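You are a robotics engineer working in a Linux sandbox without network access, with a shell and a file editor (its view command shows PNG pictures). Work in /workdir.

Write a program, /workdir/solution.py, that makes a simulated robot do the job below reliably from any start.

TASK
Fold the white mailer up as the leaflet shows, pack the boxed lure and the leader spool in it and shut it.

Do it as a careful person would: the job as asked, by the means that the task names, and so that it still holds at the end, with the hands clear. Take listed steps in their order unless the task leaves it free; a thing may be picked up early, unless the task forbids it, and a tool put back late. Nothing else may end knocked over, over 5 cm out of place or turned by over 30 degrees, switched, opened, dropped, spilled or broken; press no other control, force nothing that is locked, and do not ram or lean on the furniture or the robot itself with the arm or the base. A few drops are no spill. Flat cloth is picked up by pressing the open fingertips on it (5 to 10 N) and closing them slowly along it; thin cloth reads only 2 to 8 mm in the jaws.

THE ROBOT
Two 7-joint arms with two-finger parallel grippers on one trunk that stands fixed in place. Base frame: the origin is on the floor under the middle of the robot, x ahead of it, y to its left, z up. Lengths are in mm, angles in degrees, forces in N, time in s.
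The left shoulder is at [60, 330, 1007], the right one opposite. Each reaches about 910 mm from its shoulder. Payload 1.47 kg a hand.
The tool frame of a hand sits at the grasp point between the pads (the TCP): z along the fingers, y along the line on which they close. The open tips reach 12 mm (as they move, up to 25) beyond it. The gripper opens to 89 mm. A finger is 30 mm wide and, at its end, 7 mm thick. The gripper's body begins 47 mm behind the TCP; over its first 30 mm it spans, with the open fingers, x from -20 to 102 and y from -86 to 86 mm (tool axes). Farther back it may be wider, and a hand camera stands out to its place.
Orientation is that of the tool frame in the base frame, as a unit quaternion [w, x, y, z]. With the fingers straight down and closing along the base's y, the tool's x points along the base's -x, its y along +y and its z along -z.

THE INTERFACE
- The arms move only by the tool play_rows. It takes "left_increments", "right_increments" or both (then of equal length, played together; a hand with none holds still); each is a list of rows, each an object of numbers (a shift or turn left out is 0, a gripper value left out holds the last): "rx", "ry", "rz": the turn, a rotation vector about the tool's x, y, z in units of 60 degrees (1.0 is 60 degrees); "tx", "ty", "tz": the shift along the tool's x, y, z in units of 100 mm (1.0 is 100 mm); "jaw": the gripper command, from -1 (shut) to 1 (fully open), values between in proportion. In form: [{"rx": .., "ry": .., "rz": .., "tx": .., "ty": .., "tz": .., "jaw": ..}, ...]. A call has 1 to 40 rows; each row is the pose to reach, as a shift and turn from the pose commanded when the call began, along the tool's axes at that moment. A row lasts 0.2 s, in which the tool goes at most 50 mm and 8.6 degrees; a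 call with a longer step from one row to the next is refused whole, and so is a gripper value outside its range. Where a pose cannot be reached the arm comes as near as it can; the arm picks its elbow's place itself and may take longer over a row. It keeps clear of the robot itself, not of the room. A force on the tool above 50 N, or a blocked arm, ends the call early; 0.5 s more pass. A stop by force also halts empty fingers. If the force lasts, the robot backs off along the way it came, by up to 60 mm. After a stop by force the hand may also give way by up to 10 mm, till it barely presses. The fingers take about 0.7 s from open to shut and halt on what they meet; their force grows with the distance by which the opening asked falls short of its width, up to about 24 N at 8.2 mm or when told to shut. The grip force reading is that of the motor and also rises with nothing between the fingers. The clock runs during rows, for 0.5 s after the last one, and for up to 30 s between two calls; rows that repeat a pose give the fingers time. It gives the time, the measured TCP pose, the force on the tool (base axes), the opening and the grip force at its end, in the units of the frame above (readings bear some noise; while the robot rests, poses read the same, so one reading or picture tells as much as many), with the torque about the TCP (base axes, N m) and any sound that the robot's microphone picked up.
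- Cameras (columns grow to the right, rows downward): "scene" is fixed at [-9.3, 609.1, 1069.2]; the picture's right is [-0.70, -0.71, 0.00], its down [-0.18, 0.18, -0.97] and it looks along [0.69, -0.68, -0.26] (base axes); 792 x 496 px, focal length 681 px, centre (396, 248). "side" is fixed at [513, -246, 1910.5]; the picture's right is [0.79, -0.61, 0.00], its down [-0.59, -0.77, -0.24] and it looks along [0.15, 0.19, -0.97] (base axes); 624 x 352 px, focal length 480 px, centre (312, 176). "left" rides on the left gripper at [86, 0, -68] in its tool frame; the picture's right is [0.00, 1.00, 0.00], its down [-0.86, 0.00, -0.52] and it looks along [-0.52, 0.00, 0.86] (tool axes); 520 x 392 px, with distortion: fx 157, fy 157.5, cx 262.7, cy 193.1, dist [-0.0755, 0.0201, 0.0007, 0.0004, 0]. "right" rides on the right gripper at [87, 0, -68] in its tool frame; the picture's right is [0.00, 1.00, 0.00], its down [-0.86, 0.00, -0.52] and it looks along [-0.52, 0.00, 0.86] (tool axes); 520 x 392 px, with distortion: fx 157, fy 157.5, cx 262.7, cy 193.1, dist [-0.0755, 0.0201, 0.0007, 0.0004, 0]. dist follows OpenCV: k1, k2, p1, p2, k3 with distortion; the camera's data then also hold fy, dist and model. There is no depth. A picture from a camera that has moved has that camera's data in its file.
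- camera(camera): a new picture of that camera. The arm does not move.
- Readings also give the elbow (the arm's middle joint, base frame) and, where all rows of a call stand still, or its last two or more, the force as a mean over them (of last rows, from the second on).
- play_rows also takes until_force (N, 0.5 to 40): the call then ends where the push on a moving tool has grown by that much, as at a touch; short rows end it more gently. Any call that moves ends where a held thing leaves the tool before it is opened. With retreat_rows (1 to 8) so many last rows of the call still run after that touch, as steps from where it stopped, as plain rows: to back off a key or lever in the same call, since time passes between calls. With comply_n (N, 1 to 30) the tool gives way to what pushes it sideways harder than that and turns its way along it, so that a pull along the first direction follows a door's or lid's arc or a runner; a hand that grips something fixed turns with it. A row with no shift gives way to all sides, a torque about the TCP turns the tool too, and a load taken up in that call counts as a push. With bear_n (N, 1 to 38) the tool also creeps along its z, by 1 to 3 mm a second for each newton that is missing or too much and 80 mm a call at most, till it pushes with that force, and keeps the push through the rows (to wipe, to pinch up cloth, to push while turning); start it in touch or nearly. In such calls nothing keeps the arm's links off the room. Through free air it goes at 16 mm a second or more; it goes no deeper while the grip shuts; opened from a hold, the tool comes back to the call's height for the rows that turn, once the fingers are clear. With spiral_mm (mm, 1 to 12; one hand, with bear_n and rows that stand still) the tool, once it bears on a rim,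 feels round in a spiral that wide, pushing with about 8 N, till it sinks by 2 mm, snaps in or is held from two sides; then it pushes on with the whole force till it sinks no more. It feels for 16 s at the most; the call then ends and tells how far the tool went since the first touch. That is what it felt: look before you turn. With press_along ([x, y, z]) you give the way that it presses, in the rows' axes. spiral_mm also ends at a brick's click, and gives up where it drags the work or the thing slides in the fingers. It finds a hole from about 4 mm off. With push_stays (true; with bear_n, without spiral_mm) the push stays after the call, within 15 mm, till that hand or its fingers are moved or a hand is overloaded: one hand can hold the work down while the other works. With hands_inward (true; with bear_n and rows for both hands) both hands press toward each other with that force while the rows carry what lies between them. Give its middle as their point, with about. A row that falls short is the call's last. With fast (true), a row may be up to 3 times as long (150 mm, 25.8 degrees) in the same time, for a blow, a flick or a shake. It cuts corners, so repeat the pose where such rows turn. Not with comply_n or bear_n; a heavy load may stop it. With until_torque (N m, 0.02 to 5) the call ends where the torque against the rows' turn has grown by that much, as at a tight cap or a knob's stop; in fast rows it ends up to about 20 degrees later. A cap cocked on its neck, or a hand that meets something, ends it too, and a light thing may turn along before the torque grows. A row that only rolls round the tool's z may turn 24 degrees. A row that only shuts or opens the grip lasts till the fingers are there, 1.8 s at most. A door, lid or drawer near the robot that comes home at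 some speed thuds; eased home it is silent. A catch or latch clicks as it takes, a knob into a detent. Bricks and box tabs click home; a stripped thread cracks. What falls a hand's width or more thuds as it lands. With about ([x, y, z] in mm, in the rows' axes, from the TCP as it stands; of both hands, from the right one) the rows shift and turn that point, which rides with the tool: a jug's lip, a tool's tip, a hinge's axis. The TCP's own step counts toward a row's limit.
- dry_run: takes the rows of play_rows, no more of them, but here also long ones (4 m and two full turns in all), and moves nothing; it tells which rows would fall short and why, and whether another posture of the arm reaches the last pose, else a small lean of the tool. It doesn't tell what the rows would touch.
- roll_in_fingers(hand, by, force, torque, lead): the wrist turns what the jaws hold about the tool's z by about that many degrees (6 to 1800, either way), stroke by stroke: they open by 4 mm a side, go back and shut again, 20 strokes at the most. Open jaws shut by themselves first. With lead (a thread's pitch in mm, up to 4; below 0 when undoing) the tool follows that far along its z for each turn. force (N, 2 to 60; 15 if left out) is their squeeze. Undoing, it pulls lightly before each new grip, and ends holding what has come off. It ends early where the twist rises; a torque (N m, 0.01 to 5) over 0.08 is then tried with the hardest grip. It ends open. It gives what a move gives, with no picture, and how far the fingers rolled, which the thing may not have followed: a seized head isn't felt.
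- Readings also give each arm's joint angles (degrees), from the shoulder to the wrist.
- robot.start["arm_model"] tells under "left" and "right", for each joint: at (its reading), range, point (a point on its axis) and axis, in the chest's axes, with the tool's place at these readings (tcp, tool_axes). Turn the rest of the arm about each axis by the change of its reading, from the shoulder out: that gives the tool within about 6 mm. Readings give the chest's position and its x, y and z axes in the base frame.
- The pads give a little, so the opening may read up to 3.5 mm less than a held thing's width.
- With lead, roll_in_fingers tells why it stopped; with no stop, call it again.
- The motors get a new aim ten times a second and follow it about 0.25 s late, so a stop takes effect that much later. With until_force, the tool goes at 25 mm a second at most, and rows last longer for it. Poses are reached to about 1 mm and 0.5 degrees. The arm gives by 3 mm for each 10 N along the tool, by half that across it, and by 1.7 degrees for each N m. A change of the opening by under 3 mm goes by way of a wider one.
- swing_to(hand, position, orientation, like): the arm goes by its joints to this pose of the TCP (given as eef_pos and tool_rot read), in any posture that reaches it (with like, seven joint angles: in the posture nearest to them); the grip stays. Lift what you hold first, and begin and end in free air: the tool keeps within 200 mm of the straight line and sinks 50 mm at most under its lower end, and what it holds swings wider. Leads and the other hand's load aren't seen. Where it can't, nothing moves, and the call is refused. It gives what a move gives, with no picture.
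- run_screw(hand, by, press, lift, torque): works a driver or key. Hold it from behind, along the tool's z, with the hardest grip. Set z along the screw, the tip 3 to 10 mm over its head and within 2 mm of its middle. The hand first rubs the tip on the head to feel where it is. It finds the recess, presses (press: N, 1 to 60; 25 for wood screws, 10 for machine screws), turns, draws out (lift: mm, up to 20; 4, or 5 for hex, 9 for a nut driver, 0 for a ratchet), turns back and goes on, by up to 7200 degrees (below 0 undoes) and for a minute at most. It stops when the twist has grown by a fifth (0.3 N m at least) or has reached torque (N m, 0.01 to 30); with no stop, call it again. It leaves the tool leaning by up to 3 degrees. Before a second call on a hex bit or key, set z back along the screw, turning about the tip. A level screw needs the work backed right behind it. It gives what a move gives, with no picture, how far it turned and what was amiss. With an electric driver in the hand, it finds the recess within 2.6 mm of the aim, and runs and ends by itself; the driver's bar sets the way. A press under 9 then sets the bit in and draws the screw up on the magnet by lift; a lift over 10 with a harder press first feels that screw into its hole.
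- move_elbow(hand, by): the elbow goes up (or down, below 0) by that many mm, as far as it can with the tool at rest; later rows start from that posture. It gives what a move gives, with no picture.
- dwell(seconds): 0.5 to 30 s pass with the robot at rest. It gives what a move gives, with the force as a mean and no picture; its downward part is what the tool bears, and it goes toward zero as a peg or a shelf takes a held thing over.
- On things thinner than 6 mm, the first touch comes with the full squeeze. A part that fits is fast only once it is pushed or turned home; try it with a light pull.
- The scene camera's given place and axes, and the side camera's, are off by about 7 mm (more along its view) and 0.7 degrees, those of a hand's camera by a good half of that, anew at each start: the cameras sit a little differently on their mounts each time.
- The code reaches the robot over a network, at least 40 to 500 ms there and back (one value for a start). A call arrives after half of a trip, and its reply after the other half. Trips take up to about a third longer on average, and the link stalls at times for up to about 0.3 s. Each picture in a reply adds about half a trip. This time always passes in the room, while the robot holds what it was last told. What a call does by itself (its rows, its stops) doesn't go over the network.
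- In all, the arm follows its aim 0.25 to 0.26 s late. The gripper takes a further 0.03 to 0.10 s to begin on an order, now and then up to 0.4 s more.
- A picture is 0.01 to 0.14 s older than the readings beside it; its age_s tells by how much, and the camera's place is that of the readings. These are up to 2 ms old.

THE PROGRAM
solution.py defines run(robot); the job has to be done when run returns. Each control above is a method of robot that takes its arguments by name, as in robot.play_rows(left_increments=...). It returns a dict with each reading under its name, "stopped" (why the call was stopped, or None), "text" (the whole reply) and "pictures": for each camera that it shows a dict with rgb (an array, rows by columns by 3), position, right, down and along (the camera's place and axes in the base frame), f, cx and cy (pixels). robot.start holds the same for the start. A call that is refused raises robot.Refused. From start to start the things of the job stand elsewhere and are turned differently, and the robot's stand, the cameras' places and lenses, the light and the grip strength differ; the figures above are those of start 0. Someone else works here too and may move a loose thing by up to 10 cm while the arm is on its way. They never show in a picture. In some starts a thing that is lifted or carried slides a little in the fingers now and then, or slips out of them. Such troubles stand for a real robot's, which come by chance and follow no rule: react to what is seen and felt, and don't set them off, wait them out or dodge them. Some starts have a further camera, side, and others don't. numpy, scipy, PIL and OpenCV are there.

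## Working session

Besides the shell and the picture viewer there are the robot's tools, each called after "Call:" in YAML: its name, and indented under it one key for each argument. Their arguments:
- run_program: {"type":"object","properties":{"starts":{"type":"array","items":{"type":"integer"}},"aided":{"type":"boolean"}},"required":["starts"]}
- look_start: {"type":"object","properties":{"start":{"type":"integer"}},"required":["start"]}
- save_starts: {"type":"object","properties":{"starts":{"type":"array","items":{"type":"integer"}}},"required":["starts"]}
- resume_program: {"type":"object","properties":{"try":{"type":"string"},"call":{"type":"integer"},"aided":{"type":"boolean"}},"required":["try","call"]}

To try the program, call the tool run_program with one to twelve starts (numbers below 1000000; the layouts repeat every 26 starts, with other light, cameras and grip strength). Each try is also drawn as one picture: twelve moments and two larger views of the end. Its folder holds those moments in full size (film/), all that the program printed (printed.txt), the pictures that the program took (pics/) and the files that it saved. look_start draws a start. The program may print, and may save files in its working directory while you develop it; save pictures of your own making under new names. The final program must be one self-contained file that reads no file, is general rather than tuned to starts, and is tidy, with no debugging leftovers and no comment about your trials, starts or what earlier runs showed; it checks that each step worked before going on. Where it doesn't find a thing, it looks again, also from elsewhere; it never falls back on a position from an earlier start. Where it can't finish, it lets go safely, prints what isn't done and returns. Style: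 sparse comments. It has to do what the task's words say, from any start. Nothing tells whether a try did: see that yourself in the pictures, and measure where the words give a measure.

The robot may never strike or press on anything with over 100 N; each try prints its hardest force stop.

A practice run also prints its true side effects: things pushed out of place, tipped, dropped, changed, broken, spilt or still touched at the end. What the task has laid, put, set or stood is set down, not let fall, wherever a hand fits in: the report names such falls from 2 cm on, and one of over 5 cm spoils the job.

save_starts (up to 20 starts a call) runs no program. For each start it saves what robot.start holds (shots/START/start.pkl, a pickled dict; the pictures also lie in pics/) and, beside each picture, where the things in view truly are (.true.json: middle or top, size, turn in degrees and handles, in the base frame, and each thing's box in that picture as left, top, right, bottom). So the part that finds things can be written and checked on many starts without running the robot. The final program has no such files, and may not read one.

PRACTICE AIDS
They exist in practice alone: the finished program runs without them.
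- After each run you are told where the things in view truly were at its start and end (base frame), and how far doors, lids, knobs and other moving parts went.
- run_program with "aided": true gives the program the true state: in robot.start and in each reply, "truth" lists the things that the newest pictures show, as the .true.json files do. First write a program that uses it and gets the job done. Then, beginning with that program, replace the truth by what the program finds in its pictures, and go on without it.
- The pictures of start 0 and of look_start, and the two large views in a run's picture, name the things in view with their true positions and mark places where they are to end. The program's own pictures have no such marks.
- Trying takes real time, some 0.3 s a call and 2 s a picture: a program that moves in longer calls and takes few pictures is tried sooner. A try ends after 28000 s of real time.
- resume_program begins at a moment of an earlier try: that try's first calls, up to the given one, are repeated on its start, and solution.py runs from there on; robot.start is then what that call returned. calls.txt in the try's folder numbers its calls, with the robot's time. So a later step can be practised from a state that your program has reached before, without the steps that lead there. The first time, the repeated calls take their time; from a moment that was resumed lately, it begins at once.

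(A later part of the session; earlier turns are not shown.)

```bash
cd /workdir; ls; ls runs | tail -20; wc -l dev/*.py; cat dev/core.py dev/model.py
```

```text
__pycache__
dev
lg
pics
runs
shots
solution.py
start0
summ.py
055_start126
055_start128
056_start110
056_start111
056_start113
056_start115
056_start116
056_start121
056_start128
056_start129
057_start208
057_start210
057_start211
057_start213
057_start216
057_start218
057_start219
057_start223
057_start228
057_start229
   172 dev/bench.py
   233 dev/core.py
   113 dev/dbg.py
   313 dev/fold.py
    49 dev/kin.py
   156 dev/mock.py
    62 dev/model.py
   157 dev/ready.py
   322 dev/see.py
   256 dev/see_v1.py
    15 dev/sheet.py
    71 dev/vt.py
  1919 total
from collections import namedtuple
from contextlib import suppress

import cv2
import numpy as np
from scipy.spatial.transform import Rotation as Rot

LEFT, RIGHT = 1, -1
NAME = {LEFT: 'left', RIGHT: 'right'}


class Failed(Exception):
    pass


def sin(a):
    return np.sin(np.radians(a))


def cos(a):
    return np.cos(np.radians(a))


def turn_z(a):
    return np.array([[cos(a), -sin(a), 0], [sin(a), cos(a), 0], [0, 0, 1]])


def wrap(a, period=360):
    return (a + period / 2) % period - period / 2


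def span(a, b, step):
    return np.linspace(a, b, int(np.ceil(abs(b - a) / step)) + 1)


# ---------------------------------------------------------------- hand poses

def pose(x, y, z, lean=(0, 0), az=0, w=0, pad=0, edge=0):
    """Fingertip place, lean of the wrist (degrees toward x, y), bearing of the hand's camera, opening.
    The place is that of the left (1) or right (-1) pad and of its camera-side (1) or far (-1) corner."""
    return np.array([x, y, z, lean[0], lean[1], az, w, pad, edge], float)


def mirrored(p, side):
    return p * [1, side, 1, 1, side, side, 1, side, 1]


def shifted(p, x=0, y=0, z=0, w=None):
    q = p + [x, y, z, 0, 0, 0, 0, 0, 0]
    if w is not None:
        q[6] = w
    return q


def axes(p):
    lean = Rot.from_rotvec(np.radians([-p[4], p[3], 0])).as_matrix()
    return lean @ turn_z(p[5]) @ np.diag([1., -1, -1])


def turn_y(a):
    return np.array([[cos(a), 0, sin(a)], [0, 1, 0], [-sin(a), 0, cos(a)]])


def quaternion_axes(q):
    return Rot.from_quat(np.roll(q, -1)).as_matrix()


def oriented(place, R, near, w=0, pad=0, edge=0):
    """The pose with these tool axes whose bearing is nearest to the given one."""
    up = -R[:, 2]
    lean = up[:2] / max(np.hypot(*up[:2]), 1e-9) * np.degrees(np.arccos(np.clip(up[2], -1, 1)))
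    ahead = axes(pose(0, 0, 0, lean)).T @ R[:, 0]
    return pose(*place, lean, near + wrap(np.degrees(np.arctan2(-ahead[1], ahead[0])) - near), w, pad, edge)


def backed(p, by, w=None):
    return shifted(p, *(-by * axes(p)[:, 2]), w=w)


def tip_offset(w, pad, edge):
    reach = np.interp(w, [0, 10, 20, 40, 60, 75, 89], [24.6, 25.2, 25.3, 24.3, 21.0, 17.3, 12.5])
    return np.array([15 * edge, -pad * w / 2, reach])


def tcp(p):
    R = axes(p)
    return p[:3] - R @ tip_offset(*p[6:]), R


def with_tip(p, pad, edge):
    q = shifted(p, *(axes(p) @ (tip_offset(p[6], pad, edge) - tip_offset(*p[6:]))))
    q[7:] = pad, edge
    return q


class Frame:
    def __init__(self, x, y, z, heading):
        self.origin, self.heading, self.R = np.array([x, y, z], float), heading, turn_z(heading)

    def point(self, p):
        return np.asarray(p, float) @ self.R.T + self.origin

    def local(self, p):
        return (np.asarray(p, float) - self.origin) @ self.R

    def pose(self, p, side=LEFT):
        q = mirrored(p, side)
        q[:3], q[3:5], q[5] = self.point(q[:3]), self.R[:2, :2] @ q[3:5], q[5] + self.heading
        return q


class Arms:
    def __init__(self, robot):
        self.robot, self.reply = robot, robot.start
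        self.aim, self.sent, self.sounds = {}, {}, ''
        for h in NAME:
            az = self.measured(h, pose(0, 0, 0))[5]
            x, y = self.read(h, 'eef_pos')[:2]
            roll = h * self.read(h, 'joint angles')[6] + np.degrees(np.arctan2(y - 330 * h, x - 60))
            self.aim[h] = pose(0, 0, 0, az=roll + wrap(az - roll), w=self.width(h))
            self.settle(h)

    def call(self, control, **arguments):
        try:
            self.reply = getattr(self.robot, control)(**arguments)
        except self.robot.Refused as refusal:
            raise Failed(str(refusal))

    def read(self, h, what):
        return np.array(self.reply[f'{NAME[h]}_{what}'], float)

    def width(self, h):
        return float(self.read(h, 'gripper_width'))

    def force(self, h):
        return self.read(h, 'mean force' if f'{NAME[h]}_mean force' in self.reply else 'contact_force')

    def measured(self, h, like):
        R = quaternion_axes(self.read(h, 'tool_rot'))
        return oriented(self.read(h, 'eef_pos') + R @ tip_offset(*like[6:]), R, *like[5:])

    def settle(self, h):
        """Take the measured pose of an unloaded hand as its commanded one."""
        self.aim[h] = self.measured(h, self.aim[h])
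        self.sent[h] = tcp(self.aim[h])

    def steps(self, h, way, speed, turn):
        p, out = self.aim[h], []
        for q in way:
            p = with_tip(p, *q[7:])
            (a, Ra), (b, Rb) = tcp(p), tcp(q)
            angle = np.linalg.norm(q[3:5] - p[3:5]) + abs(q[5] - p[5])
            n = max(np.linalg.norm(b - a) / speed, np.linalg.norm(q[:3] - p[:3]) / speed, angle / turn,
                    abs(q[6] - p[6]) / 22, 1)
            out += list(np.linspace(p, q, int(np.ceil(n - 1e-6)) + 1)[1:])
            p = q
        return out

    def play(self, plan, **options):
        for h, steps in plan.items():
            at, R0 = self.sent[h]
            rows = options[NAME[h] + '_increments'] = []
            for p in steps:
                t, R = tcp(p)
                values = [*(R0.T @ (t - at) / 100), *(Rot.from_matrix(R0.T @ R).as_rotvec(degrees=True) / 60),
                          np.clip(p[6] / 44.5 - 1, -1, 1)]
                rows.append(dict(zip(('tx', 'ty', 'tz', 'rx', 'ry', 'rz', 'jaw'), map(float, values))))
        self.call('play_rows', **options)
        self.sounds += str(self.reply.get('heard', ''))
        for h, steps in plan.items():
            self.aim[h], self.sent[h] = steps[-1], tcp(steps[-1])
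        short = [k for k in self.reply if 'out of reach' in k]
        return self.reply['stopped'] or (short[0] + ': ' + str(self.reply[short[0]]) if short else None)

    def move(self, ways, speed=30, turn=8, rest=0):
        """Follow the ways of one or both hands. A call that ends early though nothing is in the way goes on."""
        plan = {h: self.steps(h, way, speed, turn) for h, way in ways.items()}
        n = max(map(len, plan.values())) + rest
        plan = {h: s + s[-1:] * (n - len(s)) for h, s in plan.items()}
        lead = max(plan, key=lambda h: np.ptp(np.array(plan[h]), axis=0).sum())
        for _ in range(12):
            kept = dict(self.aim)
            why = self.play({h: s[:40] for h, s in plan.items()})
            if why:
                for h in NAME:
                    self.settle(h)
                if 'left the tool' not in why:
                    raise Failed(why)
                here = self.measured(lead, plan[lead][0])
                k = int(np.argmin([np.abs(p - here)[:6].sum() for p in plan[lead][:40]]))
                plan = {h: plan[h][k:] if h in plan else [kept[h]] * (len(plan[lead]) - k) for h in NAME}
                plan = {h: s[:1] + s for h, s in plan.items()}
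                continue
            plan = {h: s[40:] for h, s in plan.items()}
            if not plan[lead]:
                break
        else:
            raise Failed('a move was stopped again and again')

    def swing(self, h, p):
        """Go by the joints into the arm's plain posture, elbow up."""
        p = shifted(p, w=self.aim[h][6])
        at, R = tcp(p)
        out = np.degrees(np.arctan2(330 - h * at[1], at[0] - 60))
        self.call('swing_to', hand=NAME[h], position=at.tolist(), orientation=np.roll(Rot.from_matrix(R).as_quat(), 1).tolist(),
                  like=[float(a) for a in (out, -12, 0, 130, 0, 60, h * p[5] + out)])
        self.aim[h], self.sent[h] = p, (at, R)
        if self.reply['stopped']:
            self.settle(h)
            raise Failed(self.reply['stopped'])

    def go(self, h, way, **options):
        self.move({h: way}, **options)

    def touch(self, ways, force, speed=4):
        """Follow the ways until the push has grown by the force; tells whether it did."""
        plan = {h: self.steps(h, way, speed, 8) for h, way in ways.items()}
        n = min(max(map(len, plan.values())), 40)
        why = self.play({h: (s + s[-1:] * n)[:n] for h, s in plan.items()}, until_force=force)
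        if why:
            for h in ways:
                self.settle(h)
            if 'out of reach' in why:
                raise Failed(why)
        return bool(why)

    def press(self, h, force, rounds=2):
        """Bear straight down with that force, and with none sideways."""
        for _ in range(rounds):
            error = self.force(h) - [0, 0, force]
            if np.linalg.norm(error) < 3:
                break
            self.go(h, [shifted(self.aim[h], *np.clip(error * [.22, .22, .33], -6, 6))], speed=4, rest=2)


# ---------------------------------------------------------------- the blank: x toward the lid, y to the left

CARD = 2.8
WALL_X, SIDE_Y, EAR_Y, WING_Y = 59, 93.2, 90, 82
HEIGHT, LID_X, TUCK_X = 61, 120, 234.3
TOP_Y, INNER_Y, EDGE_Y, TAB_Y = 154.3, 161.1, 220, 222.5


def blank_panels():
    """name: (parent, a point of its crease, the way from there outward, outline on the flat blank)"""
    def both(half):
        return half + [(x, -y) for x, y in half[::-1]]
    notch = [(-120 + 10.5 * sin(a), 10.5 * cos(a)) for a in (0, 30, 60, 85)]
    corner = [(269.5 + 20 * sin(a), 57.5 + 20 * cos(a)) for a in (0, 30, 60, 90)]
    panels = {
        'floor': (None, (0, 0), (1, 0), both([(-59, SIDE_Y), (59, SIDE_Y)])),
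        'front': ('floor', (-WALL_X, 0), (-1, 0), both([(-59, 90), (-120, 90)] + notch)),
        'back': ('floor', (WALL_X, 0), (1, 0), both([(59, 90), (120, 90)])),
        'lid': ('back', (LID_X, 0), (1, 0), both([(120, 82), (TUCK_X, 82)])),
        'tuck': ('lid', (TUCK_X, 0), (1, 0), both([(TUCK_X, 77.5)] + corner)),
    }
    ear = [(62, 90), (62, 144.5), (101.5, 144.5), (116, 121), (117, 90)]
    wing = [(124, 82), (125.3, 93.5), (128.5, 101), (134, 107.5), (153, 123.3), (171, 134), (210, 134), (227, 82)]
    inner = [(56.5, INNER_Y), (53, EDGE_Y), (42, EDGE_Y), (41, TAB_Y), (21, TAB_Y), (20, EDGE_Y)]
    for s, side in NAME.items():
        for name, parent, y, outline in (
                ('front ear', 'front', EAR_Y, [(-x, y) for x, y in ear]),
                ('back ear', 'back', EAR_Y, ear),
                ('wing', 'lid', WING_Y, wing),
                ('outer', 'floor', SIDE_Y, [(60, SIDE_Y), (60, TOP_Y), (-60, TOP_Y), (-60, SIDE_Y)]),
                ('top', side + ' outer', TOP_Y, [(56.5, TOP_Y), (56.5, INNER_Y), (-56.5, INNER_Y), (-56.5, TOP_Y)]),
                ('inner', side + ' top', INNER_Y, inner + [(-x, y) for x, y in inner[::-1]])):
            panels[f'{side} {name}'] = (parent, (0, s * y), (0, s), [(x, s * y) for x, y in outline])
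    return panels


PANELS = blank_panels()


def folded(angles):
    """The turn and shift that take each panel from the flat blank to its place, for these crease angles."""
    out = {}
    for name, (parent, at, way, _) in PANELS.items():
        if parent is None:
            out[name] = np.eye(3), np.zeros(3)
            continue
        R = cv2.Rodrigues(np.radians(angles.get(name, 0)) * np.array([way[1], -way[0], 0.]))[0]
        hinge = np.array([*at, CARD / 2])
        Rp, tp = out[parent]
        out[name] = Rp @ R, Rp @ (hinge - R @ hinge) + tp
    return out


def oval(a, b, x=0):
    return np.array([(x + a * cos(t), b * sin(t), 0) for t in range(0, 361, 15)])


Item = namedtuple('Item', 'name width height body mark')
LURE = Item('boxed lure', 45, 18, np.array([(-55, -22.5, 0), (55, -22.5, 0), (55, 22.5, 0), (-55, 22.5, 0)]), oval(25, 9, 22))
SPOOL = Item('leader spool', 54, 17, oval(23, 23), np.vstack([oval(27, 27), oval(23, 23)[::-1]]))
```

```bash
cd /workdir; cat dev/see.py
```

```text
# ---------------------------------------------------------------- seeing

MAP_CORNER, MAP_SIZE, CELL = np.array([300, -800]), (200, 400), 4
CAMERA = np.array([86.5, 0, -67.6])
USUAL_TABLE = 740.
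PLACE = ('x', 'y', 'heading')
MOUNT = {'pitch': .6, 'yaw': .6, 'roll': .6, 'across': 4, 'down': 4, 'along': 7}


def block(x, y, z):
    return np.array([(a, b, c) for a in x for b in y for c in z], float)


def hand_shape(w):
    """Convex pieces of a gripper in its tool frame."""
    tip = tip_offset(w, 0, 0)[2]
    pieces = [block((-40, 40), (-62, 62), (-51, -260)), block((0, 104), (-25, 25), (-60, -110))]
    for s in (1, -1):
        knuckle = block((-16, 16), s * (w / 2 + np.array([-1, 15])), (tip - 42,))
        pieces.append(np.vstack([block((-15, 15), s * (w / 2 + np.array([-1, 7])), (tip,)), knuckle]))
        pieces.append(np.vstack([knuckle, block((-18, 18), (s * (8 + .15 * w), s * (55 + .36 * w)), (-50,))]))
    return pieces


def outline_samples(step=5):
    """Points along all panels' outlines on the flat blank: panel, place, and the way out of the panel."""
    rows = []
    for k, (*_, outline) in enumerate(PANELS.values()):
        corners = np.array(outline, float)
        sense = np.sign(cv2.contourArea(corners.astype(np.float32), True))
        for a, b in zip(corners, np.roll(corners, -1, 0)):
            length = np.linalg.norm(b - a)
            out = sense * np.array([b[1] - a[1], a[0] - b[0]]) / length
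            rows += [(k, *(a + (b - a) * t / length), CARD / 2, *out, 0) for t in np.arange(4, length - 3, step)]
    rows = np.array(rows)
    return rows[:, 0].astype(int), rows[:, 1:4], rows[:, 4:]


OWNER, SPOTS, OUTWARD = outline_samples()
CORNERS = [np.array([(x, y, CARD / 2) for x, y in outline]) for *_, outline in PANELS.values()]


def frame_of(state):
    return Frame(*(state[k] for k in ('x', 'y', 'z', 'heading')))


def placed(state):
    """Each panel's turn and shift in the base frame."""
    box = frame_of(state)
    turns, shifts = map(np.array, zip(*folded(state).values()))
    return box.R @ turns, box.point(shifts)


def grid(z, corner=MAP_CORNER, size=MAP_SIZE, cell=CELL):
    rows, columns = np.indices(size)
    return np.dstack([corner[0] + cell * rows, corner[1] + cell * columns, np.full(size, z)])


def cells(points):
    """Column and row of these points on the map of the table."""
    return (np.asarray(points)[..., :2] - MAP_CORNER)[..., ::-1] / CELL


def room_in(mask):
    return CELL * cv2.distanceTransform(np.uint8(mask), cv2.DIST_L2, 5)


def stencil(outlines, heading, cell, rim):
    """Weights that give the mean within the outlines less the mean on a rim around them."""
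    half = int((max(np.linalg.norm(c, axis=1).max() for c in outlines) + rim) / cell) + 1
    shape = np.zeros((2 * half + 1,) * 2, np.uint8)
    for corners in outlines:
        cv2.fillPoly(shape, [np.int32(((corners @ turn_z(heading).T)[:, 1::-1] / cell + half) * 16)], 1, shift=4)
    around = (cv2.distanceTransform(1 - shape, cv2.DIST_L2, 5) <= rim / cell) & (shape == 0)
    return np.float32(shape / shape.sum() - around / around.sum())


def best_match(points, marks, headings, rim):
    """Score, x, y and heading of the place where each mark's outlines best fit its image."""
    found, cell = [], points[1, 0, 0] - points[0, 0, 0]
    for heading in headings:
        scores = np.prod([cv2.filter2D(image, -1, stencil(outlines, heading, cell, rim), borderType=cv2.BORDER_CONSTANT).clip(0)
                          for image, outlines in marks], 0)
        best = np.unravel_index(scores.argmax(), scores.shape)
        found.append((scores[best], *points[best][:2], heading))
    return tuple(map(float, max(found)))


def sample(image, uv, outside=0):
    uv = np.asarray(uv, np.float32)
    return cv2.remap(image, uv[..., 0], uv[..., 1], cv2.INTER_LINEAR, borderValue=outside)


class View:
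    """A hand camera's picture. The wood's ratio of red to blue hardly changes with the light on it."""

    def __init__(self, h, reply, state):
        pic = reply['pictures'][NAME[h]]
        self.name, self.focal, self.centre = NAME[h], np.array([pic['f'], pic['fy']]), np.array([pic['cx'], pic['cy']])
        tools = {name: (np.array(reply[name + '_eef_pos']), quaternion_axes(reply[name + '_tool_rot'])) for name in NAME.values()}
        at, R = tools[self.name]
        self.given = np.array([pic['right'], pic['down'], pic['along']]), at + R @ CAMERA
        K = np.array([[pic['f'], 0, pic['cx']], [0, pic['fy'], pic['cy']], [0, 0, 1]])
        self.rgb = cv2.undistort(np.ascontiguousarray(pic['rgb']), K, np.array(pic['dist'])).astype(np.float32)
        self.shape = self.rgb.shape[:2]
        self.aim(state)
        hidden = np.zeros(self.shape, np.uint8)
        for name, (at, R) in tools.items():
            for k, piece in enumerate(hand_shape(reply[name + '_gripper_width'])):
                if (name, k) != (self.name, 1):
                    self.fill(hidden, piece @ R.T + at)
        self.clear = (cv2.dilate(hidden, np.ones((3, 3))) == 0).astype(np.float32)
        red, green, blue = np.log(cv2.GaussianBlur(self.rgb, (0, 0), .7) + 4).transpose(2, 0, 1)
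        self.warm = np.where(red > np.log(250), np.maximum(red - blue, 1.6 * (green - blue)), red - blue)
        self.redness = red - green - .62 * (green - blue)
        self.bright = green
        table = (self.clear > 0) & (self.warm > .5) & (green > np.log(55)) & (abs(self.redness) < .25)
        spots = self.on_plane(state['z'])
        table &= (spots[..., 0] > 460) & (np.linalg.norm((spots - self.at)[..., :2], axis=2) < 480)
        if table.sum() < 1500:
            raise Failed('the table is not in the picture')
        self.wood = [float(np.median(channel[table])) for channel in (self.warm, self.redness, green)]

    def pale(self, limit):
        """From -1 for wood to 1 for what is less warm than wood by more than the limit."""
        return np.float32(np.clip((self.wood[0] - self.warm - limit) / .06, -1, 1))

    def tint(self, item):
        """From 0 to 1 for the colour of the spool's red rim or of the green fish on the lure's box."""
        red = self.redness - self.wood[1]
        fish = np.minimum(-red, self.warm - self.wood[0] - self.redness + self.wood[1] + .2)
        return np.float32(np.clip((fish if item is LURE else red + .05) / .25 - .6, 0, 1))

    def aim(self, state):
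        """Apply what is known of how the camera sits on its mount."""
        fix = np.array([state[self.name, k] for k in MOUNT])
        R, at = self.given
        self.R, self.at = cv2.Rodrigues(np.radians(fix[:3]))[0] @ R, at + fix[3:] @ R

    def project(self, points):
        p = (points - self.at) @ self.R.T
        return np.clip(self.centre + self.focal * p[..., :2] / np.maximum(p[..., 2:], 2), -8000, 8000)

    def on_plane(self, z):
        """Where each pixel's ray meets this height."""
        rays = np.dstack([(np.indices(self.shape)[::-1].transpose(1, 2, 0) - self.centre) / self.focal,
                          np.ones(self.shape)]) @ self.R
        return self.at + rays * ((z - self.at[2]) / np.minimum(rays[..., 2:], -1e-3))

    def fill(self, mask, points):
        """Draw the part of a convex thing that lies before the camera."""
        depth = (points - self.at) @ self.R[2] - 5
        cuts = [a + (b - a) * da / (da - db) for a, da in zip(points, depth) if da > 0
                for b, db in zip(points, depth) if db <= 0]
        seen = np.array([*points[depth > 0], *cuts])
        if len(seen) > 2:
            cv2.fillConvexPoly(mask, cv2.convexHull(np.int32(self.project(seen) * 16)), 1, shift=4)
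        return mask

    def paint(self, turns, shifts):
        mask = np.zeros(self.shape, np.uint8)
        for R, t, corners in zip(turns, shifts, CORNERS):
            cv2.fillPoly(mask, [np.int32(self.project(corners @ R.T + t) * 16)], 1, shift=4)
        return mask

    def edges(self, state, reach):
        """Measure the mailer's outline against the wood: samples, their points on the card, places, normals."""
        turns, shifts = placed(state)
        R, t = turns[OWNER], shifts[OWNER]
        facing = np.sign(np.einsum('ni,ni->n', R[:, :, 2], self.at - t - np.einsum('nij,nj->ni', R, SPOTS)))
        spots = SPOTS + np.outer(facing, [0, 0, CARD / 2])
        uv, along, outer = (self.project(np.einsum('nij,nj->ni', R, spots + d) + t)
                            for d in (0, np.cross(OUTWARD, [0, 0, 1]), OUTWARD))
        normal = (along - uv) @ [[0, 1], [-1, 0]]
        spacing = np.linalg.norm(normal, axis=1)
        normal *= (np.sign(np.sum(normal * (outer - uv), 1)) / (spacing + 1e-9))[:, None]
        offsets = np.arange(-reach - 3, reach + 3.1, .5)
        line = uv[:, None] + offsets[:, None] * normal[:, None]
        covered = sample(self.paint(turns, shifts).astype(np.float32), line) > .5
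        usable = ~covered[:, (offsets > 2) & (offsets < 5)].any(1) & covered[:, abs(offsets + 2) < .6].all(1)
        names = np.array(list(PANELS))[OWNER]
        ridge = (names == self.name + ' outer') & (abs(SPOTS[:, 1]) == TOP_Y) & (facing < 0) & (state[self.name + ' top'] > 60)
        usable = (usable | ridge) & (sample(self.clear, line)[:, abs(offsets) < 4].min(1) > .9) & (spacing > .1)
        rising = np.where(ridge[:, None], .5 * sample(self.bright, line),
                          np.clip(sample(self.warm, line) - self.wood[0], -.4, .05))
        steps = np.stack([rising[:, k + 2:k + 6].mean(1) - rising[:, k - 5:k - 1].mean(1) - .006 * abs(offsets[k])
                          for k in range(6, len(offsets) - 6)], 1)
        first = uv + offsets[6 + steps.argmax(1), None] * normal
        near = np.arange(-3, 3.1, .5)
        rgb = sample(self.rgb, first[:, None] + near[:, None] * normal[:, None]) + 4
        ratio = rgb[:, -2:, 0].sum(1) / rgb[:, -2:, 2].sum(1)
        card = np.where(ridge[:, None], -rgb[..., 1], ratio[:, None] * rgb[..., 2] - rgb[..., 0])
        slope = (card[:, :-2] - card[:, 2:])[:, 1:-1]
        peak = np.maximum(slope - .5 * slope.max(1, keepdims=True), 1e-6)
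        found = usable & (steps.max(1) > .1) & (slope.max(1) > 2) & (ridge | (abs(np.log(ratio) - self.wood[0]) < .25))
        places = first + (peak @ near[2:-2] / peak.sum(1))[:, None] * normal
        return np.flatnonzero(found), spots[found], places[found], normal[found]


class Sight:
    """What is known of the mailer, the table and the cameras."""

    def __init__(self):
        keys = [*PANELS, 'x', 'y', 'heading', *((name, k) for name in NAME.values() for k in MOUNT)]
        self.state = {**dict.fromkeys(keys, 0.), 'z': USUAL_TABLE}
        self.bare = self.edge = None

    def mosaic(self, views, images, points):
        """The pictures laid on a plane; nearer views count for more."""
        total, weight = 0, 1e-9
        for view, image in zip(views, images):
            uv, ray = view.project(points), points - view.at
            w = sample(view.clear, uv) * (ray @ view.R[2] > 20) * (300 / np.linalg.norm(ray, axis=2)) ** 4
            total, weight = total + w * sample(np.float32(image), uv), weight + w
        return np.float32(total / weight)

    def find_blank(self, views):
        """Match the flat blank's shape, with wood around it, in every heading."""
        points = grid(self.state['z'])
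        card = self.mosaic(views, [np.minimum(v.pale(.25), v.bright > v.wood[2] - .2) for v in views], points)
        score, *place = best_match(points, [(card / 2, CORNERS)], range(-180, 180, 4), 20)
        if score > .6:
            self.state.update(zip(PLACE, place))
            self.refine(views, {'x': 20, 'y': 20, 'heading': 6}, dict(self.state))
        return score > .6

    def find_item(self, view, item, packed=False):
        """Match the item's coloured mark and, unless it lies on card, its body: over the table and then finely."""
        view.aim(self.state)
        mark = view.tint(item)
        cues = [(mark, item.mark), (np.maximum(view.pale(.3), mark if item is LURE else 0), item.body)][:2 - packed]
        z = self.state['z'] + item.height + CARD * packed
        points = grid(z, (self.state['x'] - 100, self.state['y'] - 100), (100, 100), 2) if packed else grid(z)
        headings = range(0, 360, 10)
        for _ in range(2):
            marks = [(self.mosaic([view], [image], points), [outline]) for image, outline in cues]
            score, x, y, heading = best_match(points, marks, headings if item is LURE else [0], 12)
            points, headings = grid(z, (x - 90, y - 90), (181, 181), 1), heading + np.arange(-10, 11)
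        return Frame(x, y, self.state['z'], heading) if score > .15 else None

    def footprint(self):
        mask = np.zeros(MAP_SIZE, np.uint8)
        for R, t, corners in zip(*placed(self.state), CORNERS):
            cv2.fillPoly(mask, [np.int32(cells(corners @ R.T + t))], 1)
        return mask

    def map_table(self, views):
        """Note where the table is bare, so that pale things elsewhere are not taken for card."""
        images = [np.where(v.bright > v.wood[2] - .9, v.pale(.22), 1).astype(np.float32) for v in views]
        wood = cv2.morphologyEx(np.uint8(self.mosaic(views, images, grid(self.state['z'])) < -.5), cv2.MORPH_OPEN, np.ones((5, 5)))
        top = cv2.fillConvexPoly(np.zeros_like(wood), cv2.convexHull(cv2.findNonZero(wood)), 1)
        bare = cv2.morphologyEx(wood | cv2.dilate(self.footprint(), np.ones((9, 9))), cv2.MORPH_CLOSE, np.ones((17, 17)))
        self.bare = np.float32(cv2.erode(bare & top, np.ones((5, 5))))
        self.edge = MAP_CORNER[0] + CELL * np.percentile(wood.argmax(0)[wood.any(0)], 30)

    def evidence(self, view):
        """1 where the picture shows card before the table, -1 where it shows wood, else 0."""
        return view.clear * view.pale(.13) * sample(self.bare, np.clip(cells(view.on_plane(self.state['z'])), -9, 999))

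    def search(self, views, doubts):
        """Try each uncertain value over its range and keep the one that best covers card and no wood."""
        state, expected = self.state, dict(self.state)
        maps = [self.evidence(view) for view in views]

        def score(k, value):
            panels = placed({**state, k: value})
            masks = [view.paint(*panels) for view in views]
            return (sum(cv2.mean(m, mask)[0] * cv2.countNonZero(mask) for m, mask in zip(maps, masks))
                    - 12 * np.log1p(((value - expected[k]) / doubts[k]) ** 2))
        for width in (3, 1.5, .6):
            for k, doubt in doubts.items():
                values = state[k] + doubt * width * np.linspace(-1, 1, 13)
                if k in PANELS:
                    values = np.clip(values, -60 if 'ear' in k else -6, 135)
                state[k] = max(values, key=lambda value: score(k, value))

    def refine(self, views, doubts, expected):
        """Fit the outline by robust least squares. Tells how many edge points agree."""
        doubts = {**doubts, **{(k, 'bleed'): .3 for k in range(len(views))}}
        state = {**dict.fromkeys(doubts, 0.), **self.state}
        keys, spread = list(doubts), np.array(list(doubts.values()), float)
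        prior = np.array([expected.get(k, 0) for k in keys])

        def misfit(state):
            turns, shifts = placed(state)
            out = []
            for k, (view, (i, spots, uv, normal)) in enumerate(zip(views, edges)):
                view.aim(state)
                points = np.einsum('nij,nj->ni', turns[OWNER[i]], spots) + shifts[OWNER[i]]
                out.append(np.sum((view.project(points) - uv) * normal, 1) + state[k, 'bleed'])
            return np.concatenate(out)
        for reach, tolerance in ((6, 3), (4, 1.5), (3, .8), (2, .6)):
            for view in views:
                view.aim(state)
            edges = [view.edges(state, reach) for view in views]
            for _ in range(2):
                r = misfit(state)
                J = np.array([(misfit({**state, k: state[k] + .01 * s}) - r) * 100 for k, s in zip(keys, spread)])
                weighted = J / (1 + (r / tolerance) ** 2) ** 2 / (1.5 * tolerance) ** 2
                values = np.array([state[k] for k in keys])
                inverse = np.linalg.inv(weighted @ J.T + np.eye(len(keys)))
                state.update(zip(keys, values - spread * (inverse @ (weighted @ r + (values - prior) / spread))))
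        self.state.update({k: state[k] for k in self.state})
        self.dbg = edges, misfit(state), dict(zip(keys, spread * np.sqrt(np.diag(inverse))))
        return int(np.sum(abs(misfit(state)) < 1))

    def track(self, view, doubts):
        """Fit the mailer near where it was, and failing that farther off. Tells whether it fits."""
        expected, seen = dict(self.state), self.evidence(view)
        for wide in (1, 8):
            wider = {k: doubt * (wide if k in PLACE else 1) for k, doubt in doubts.items()}
            self.search([view], wider)
            matched = self.refine([view], wider, expected)
            shape = view.paint(*placed(self.state)) > 0
            card = (seen > .5) & (cv2.dilate(np.uint8(shape), np.ones((31, 31))) > 0)
            self.overlap = np.sum(card & shape) / (1 + np.sum(card | shape & (seen < -.5))), matched
            if matched > 30 and self.overlap[0] > .75:
                return True
            self.state.update(expected)
        return False
```

```bash
cd /workdir; cat dev/bench.py dev/ready.py
```

```text
# ---------------------------------------------------------------- looking and holding; ways are written for the left hand

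SURVEY = (pose(500, 230, 260, az=90, w=89), pose(520, 380, 250, az=-90, w=89), pose(520, 280, 250, az=-150, w=89))
LOOKS = (pose(0, 185, 245, (0, 12), 90, 89), pose(-60, 215, 265, (0, 12), 90, 89))
PAST_LID = pose(-90, 170, 190, (0, 20), 90, 45)


class Bench:
    def __init__(self, robot):
        self.arms, self.sight = Arms(robot), Sight()
        self.state = self.sight.state
        self.slack, self.holds = {}, dict.fromkeys(NAME)

    @property
    def box(self):
        return frame_of(self.state)

    @property
    def table(self):
        return Frame(0, 0, self.state['z'], 0)

    def move(self, ways, **options):
        self.arms.move({h: [self.box.pose(p, h) for p in way] for h, way in ways.items()}, **options)

    def go(self, h, way, **options):
        self.move({h: way}, **options)

    def at(self, h):
        p = self.arms.aim[h].copy()
        p[:3], p[3:5], p[5] = self.box.local(p[:3]), p[3:5] @ self.box.R[:2, :2], p[5] - self.box.heading
        return mirrored(p, h)

    def aside(self, h, az=None, w=None):
        """Wait beside the work, where there is room to turn the hand."""
        p = mirrored(self.arms.aim[h], h)
        q = pose(450, 255, 215, az=np.clip(p[5], -150, 120), w=p[6] if w is None else w)
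        self.arms.go(h, [self.table.pose(q, h)], speed=45)
        q[5] = np.clip(q[5] if az is None else az, -150, 120)
        self.arms.swing(h, self.table.pose(q, h))

    def reach(self, h, p, over=150, rest=0):
        if abs(self.at(h)[5] - p[5]) > 100:
            self.aside(h, p[5], p[6])
        self.go(h, [shifted(p, z=max(over - p[2], 0)), p], speed=35, rest=rest)

    def rise(self, h, to=150):
        p = self.at(h)
        if p[6] > 0:
            p[6] = min(p[6] + 5, 89)
        self.go(h, [shifted(p, z=10), shifted(p, z=max(to - p[2], 10))])

    def view(self, h):
        return View(h, {**self.arms.reply, **self.arms.robot.camera(camera=NAME[h])}, self.state)

    def views_from(self, p):
        self.arms.move({h: [self.table.pose(p, h)] for h in NAME}, speed=45)
        return [self.view(h) for h in NAME]

    def stand_by(self, h, p=LOOKS[0]):
        if np.abs(self.at(h) - p)[:7].max() > 20:
            self.reach(h, p)

    def look(self, h, worked=()):
        """See the mailer from above one side. The creases just worked come with the angles that they should have."""
        self.state.update(worked)
        doubts = {**dict.fromkeys(worked, 25), 'x': 4, 'y': 4, 'heading': 2}
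        doubts.update({k: doubt for k, doubt in self.slack.items() if k not in worked})
        self.slack.update(dict.fromkeys(worked, 6))
        for p in LOOKS:
            self.stand_by(h, p)
            view = self.view(h)
            if self.sight.track(view, doubts):
                return view
        raise Failed('the mailer cannot be made out')

    def bear(self, h, p, force):
        self.reach(h, shifted(p, z=12))
        self.go(h, [shifted(p, z=-.3 * force)], speed=5, rest=2)
        self.arms.press(h, force, 3)

    def on_floor(self, h):
        self.bear(h, pose(20, 45, CARD, (5, 0), -180, 50), 22)

    def on_flap(self, h):
        self.bear(h, pose(0, 168, CARD, (0, 20), 90, 70), 25)

    def on_side(self, h, x=-3, w=70, force=22):
        """Bear on the top of a side wall, clear of the lid's way."""
        p = pose(x, 87, HEIGHT + CARD + 3.5, (0, 25), 90, w, edge=-1)
        self.reach(h, shifted(p, y=10, z=25))
        self.go(h, [shifted(p, z=8)], speed=10, rest=1)
        self.go(h, [shifted(p, z=-4)], speed=4, rest=2)
        self.arms.press(h, force, 3)

    def on_front(self, h):
        """Pinch the front wall upright and bear on it."""
        loose = self.state['front'] < 82
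        p = pose(-WALL_X - 1, 37, 36, (0, 28), 90, 66 if loose else 38)
        self.reach(h, PAST_LID)
        self.reach(h, shifted(p, x=-14 if loose else -8, z=-5))
        self.go(h, [shifted(p, x=-6, w=36), shifted(p, w=12)] + [shifted(p, z=z, w=0) for z in (0, 0, 0, -2, -4)], speed=5, rest=2)
        self.arms.press(h, 12)
        self.state['front'], self.slack['front'] = 90, 1.5

    def pinching(self, h):
        return 1.5 < self.arms.width(h) < 6

    def holding(self, h):
        return self.pinching(h) if self.holds[h] == self.on_front else self.arms.force(h)[2] > 7

    def let_go(self, h):
        hold, self.holds[h] = self.holds[h], None
        if hold == self.on_front:
            p = shifted(self.at(h), z=3, w=30)
            self.go(h, [shifted(p, w=0), p, p, shifted(p, x=-5, z=35), shifted(p, x=-25, z=150 - p[2]), PAST_LID])
        elif hold:
            self.rise(h)

    def keep(self, h, hold):
        """Have this hand hold the mailer that way, and see with the other where the mailer then is."""
        for _ in range(4):
            if self.holds[h] == hold and self.holding(h):
                return
            self.let_go(h)
            if self.holds[-h]:
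                self.let_go(-h)
                self.look(-h)
            self.stand_by(-h)
            self.holds[h] = hold
            hold(h)
            self.look(-h)
        raise Failed('the mailer cannot be held')

    def draw_box(self, h, x):
        """The hand that pinches the front wall slides the box to where the next folds are in easy reach."""
        self.keep(h, self.on_front)
        p = self.at(h)
        self.go(h, [shifted(p, z=2)], speed=4)
        self.state.update(x=x, y=MIDDLE, heading=0)
        self.go(h, [shifted(p, z=2), p], speed=15, rest=2)
        self.arms.press(h, 12)
        self.look(-h)

    def back_off(self):
        """Free both hands from wherever a move has ended."""
        for h in sorted(NAME, key=lambda h: self.holds[h] is not None):
            p = self.at(h)
            p[6] = min(p[6] + 25, 89)
            out = backed(p, 30)
            for way in [] if self.holds[h] or p[2] > 200 else [[p, p], [out], [shifted(out, y=60, z=max(160 - out[2], 0))]]:
                with suppress(Failed):
                    self.go(h, way, speed=15)
            with suppress(Failed):
                self.let_go(h)
            self.aside(h)

    def work(self, h, hold, fold, worked, done):
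        """One hand holds and the other folds, again and again till the fold is felt and seen to be done."""
        for attempt in range(4):
            try:
                self.keep(-h, hold)
                felt = fold(h, attempt)
            except Failed as problem:
                print('backing off:', problem)
                self.back_off()
                felt = False
            self.look(h, worked)
            if done(felt):
                return
        raise Failed(f'the {next(iter(worked))} will not stay folded')


# ---------------------------------------------------------------- making room and squaring up the blank

MIDDLE = 10
PIVOT, TURNING_PLACE, SWEEP = np.array([40, 0, CARD]), np.array([585, 0]), 255
WORK_AREA = [(x, MIDDLE + s * y) for x, y in ((400, 265), (640, 265), (730, 205)) for s in NAME]


def from_shoulder(h, points):
    return np.asarray(points)[..., :2] - [60, 330 * h]


class Layout(Bench):
    def __init__(self, robot):
        super().__init__(robot)
        self.places = {}

    def find_blank(self, views=()):
        if views and self.sight.find_blank(views):
            return
        for p in SURVEY:
            if self.sight.find_blank(self.views_from(p)):
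                return
        raise Failed('the flat mailer is not in sight')

    def find(self, item, views=()):
        for p in (None, *SURVEY):
            for view in views if p is None else self.views_from(p):
                self.places[item.name] = self.sight.find_item(view, item)
                if self.places[item.name]:
                    return self.places[item.name]
        raise Failed(f'the {item.name} is not in sight')

    def still_there(self, h, item, within):
        """Look at the item from where the hand is, and if it is gone look for it from above."""
        was, view = self.places[item.name], self.view(h)
        now = self.sight.find_item(view, item)
        if not now:
            self.rise(h, 120)
            self.aside(h)
            self.find(item)
            return False
        self.places[item.name] = now
        return np.linalg.norm(now.origin - was.origin) < within and abs(wrap(now.heading - was.heading, 180)) < within

    def survey(self):
        for h in NAME:
            self.arms.swing(h, self.table.pose(SURVEY[0], h))
        views = self.views_from(SURVEY[0]) + self.views_from(SURVEY[1])
        self.find_blank(views[:2])
        self.feel_table(LEFT if self.state['y'] > 0 else RIGHT)
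        self.sight.map_table(views)
        for item in (LURE, SPOOL):
            self.find(item, views)

    def feel_table(self, h):
        p = pose(*self.box.point(PIVOT) + [-30, 40 * h, 0])
        self.arms.go(h, [shifted(p, z=120), shifted(p, z=40)], speed=40)
        if not self.arms.touch({h: [shifted(p, z=-50)]}, 3):
            raise Failed('the table is not felt')
        self.arms.press(h, 6)
        self.state['z'] = self.arms.measured(h, p)[2] - CARD
        self.rise(h, 120)

    def berth(self, h, item, zone):
        """The nearest spot on bare table that is outside the zone and in easy reach; None if the item lies well."""
        at, radius = self.places[item.name].origin, np.abs(item.body).max()
        gap = room_in(cv2.fillConvexPoly(np.ones(MAP_SIZE, np.uint8), cv2.convexHull(np.int32(cells(zone))), 0))
        if sample(gap, [[cells(at)]])[0, 0] > .7 * radius and np.linalg.norm(from_shoulder(h, at)) < 690:
            return None
        spots = grid(at[2])
        fit = (gap > radius + 10) & (room_in(self.sight.bare) > radius + 15) & (np.linalg.norm(from_shoulder(h, spots), axis=2) < 640)
        if not fit.any():
            raise Failed(f'there is no room for the {item.name}')
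        spots, near_card = spots[fit], np.maximum(radius - room_in(1 - self.sight.footprint()), 0)
        ways = at + (spots - at)[:, None] * np.linspace(0, 1, 12)[:, None]
        return spots[np.argmin(np.linalg.norm(spots - at, axis=1) + sample(near_card, cells(ways)).sum(1))]

    def turn_to(self, h, p):
        if abs(self.arms.aim[h][5] - p[5]) > 100:
            self.aside(h, h * p[5], p[6])

    def drag(self, h, item, to):
        """A fingertip presses on the item and draws it along the table."""
        out = from_shoulder(h, self.places[item.name].origin)
        far = np.linalg.norm(out)
        az = np.degrees(np.arctan2(out[1], out[0]))
        on_top = pose(0, 0, item.height, turn_z(az)[:2, :2] @ [-np.clip((far - 660) / 4, 8, 45), 15 * h], az, edge=-1)
        self.turn_to(h, on_top)
        self.arms.go(h, [shifted(shifted(on_top, *self.places[item.name].origin), *(-50 * out / far), 90)], speed=35)
        if not self.still_there(h, item, 30):
            return
        at = self.places[item.name].origin
        p = shifted(on_top, *at)
        self.arms.go(h, [shifted(p, z=25), shifted(p, z=8)], speed=15)
        if self.arms.touch({h: [shifted(p, z=-8)]}, 3):
            self.arms.press(h, 6)
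            self.arms.go(h, [shifted(self.arms.aim[h], *(1.15 * (to - at)))], speed=10, rest=2)
            self.places[item.name] = Frame(*to, self.places[item.name].heading)
        self.arms.go(h, [shifted(self.arms.aim[h], z=110)])
        self.still_there(h, item, 0)

    def park(self, item, zone=WORK_AREA):
        """See to it that the item lies outside the zone and in reach of a hand. Tells which hand."""
        for _ in range(6):
            h = LEFT if self.places[item.name].origin[1] > MIDDLE else RIGHT
            to = self.berth(h, item, zone)
            if to is None:
                return h
            self.drag(h, item, to)
        raise Failed(f'the {item.name} cannot be moved')

    def slide(self, shift, turn):
        """Both hands press on the flat blank and draw it along the table."""
        start = self.box.point(PIVOT)

        def at(h, f, z):
            a = turn * (f - .5)
            return pose(*(start + f * shift + turn_z(a) @ [0, 112 * h, z]), turn_z(a)[:2, :2] @ [-10, 0], a, edge=-1)
        self.arms.move({h: [at(h, 0, 70), at(h, 0, 10)] for h in NAME}, speed=40)
        self.arms.move({h: [at(h, 0, -3)] for h in NAME}, speed=5, rest=1)
        self.arms.move({h: [at(h, f, -3) for f in np.linspace(0, 1, 9)[1:]] for h in NAME}, speed=12, rest=1)
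        self.arms.move({h: [at(h, 1, 10), at(h, 1, 90)] for h in NAME}, speed=40)

    def square_up(self):
        """The front wall has to jut over the table's edge. The fingertips slip, so each stroke goes farther than the blank."""
        for _ in range(14):
            turn, pivot = wrap(-self.box.heading), self.box.point(PIVOT)[:2]
            shift = (TURNING_PLACE if abs(turn) > 45 else [self.sight.edge + 77 + PIVOT[0], MIDDLE]) - pivot
            if abs(turn) < 3 and np.all(np.abs(shift) < [8, 15]):
                return
            if abs(turn) > 45 and np.linalg.norm(shift) > 45:
                turn = 0
            self.slide(np.append(np.clip(1.6 * shift, [-110, -90], [60, 90]), 0), np.clip(1.8 * turn, -90, 90))
            self.find_blank()
        raise Failed('the flat mailer cannot be squared up')

    def calibrate(self):
        """Seen from all round, the blank shows how the cameras sit on the hands."""
        views = [view for az in (90, -20, -140) for view in self.views_from(pose(self.state['x'] - 5, 170, 190, az=az, w=89))]
        mounts = {(name, k): doubt for name in NAME.values() for k, doubt in MOUNT.items()}
        self.sight.find_blank(views[:2])
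        if self.sight.refine(views, {'x': 20, 'y': 20, 'heading': 6, **mounts}, {k: self.state[k] for k in PLACE}) < 300:
            raise Failed('the flat mailer is not seen well enough')

    def lay_out(self):
        self.survey()
        zone = [*WORK_AREA, *self.box.point(np.vstack(CORNERS))[:, :2], (self.sight.edge + 370, MIDDLE)]
        if abs(wrap(self.box.heading)) > 45:
            zone += list(TURNING_PLACE + oval(SWEEP, SWEEP)[:, :2])
        for item in (LURE, SPOOL):
            self.park(item, zone)
        self.find_blank()
        self.square_up()
        self.calibrate()
        self.square_up()
```

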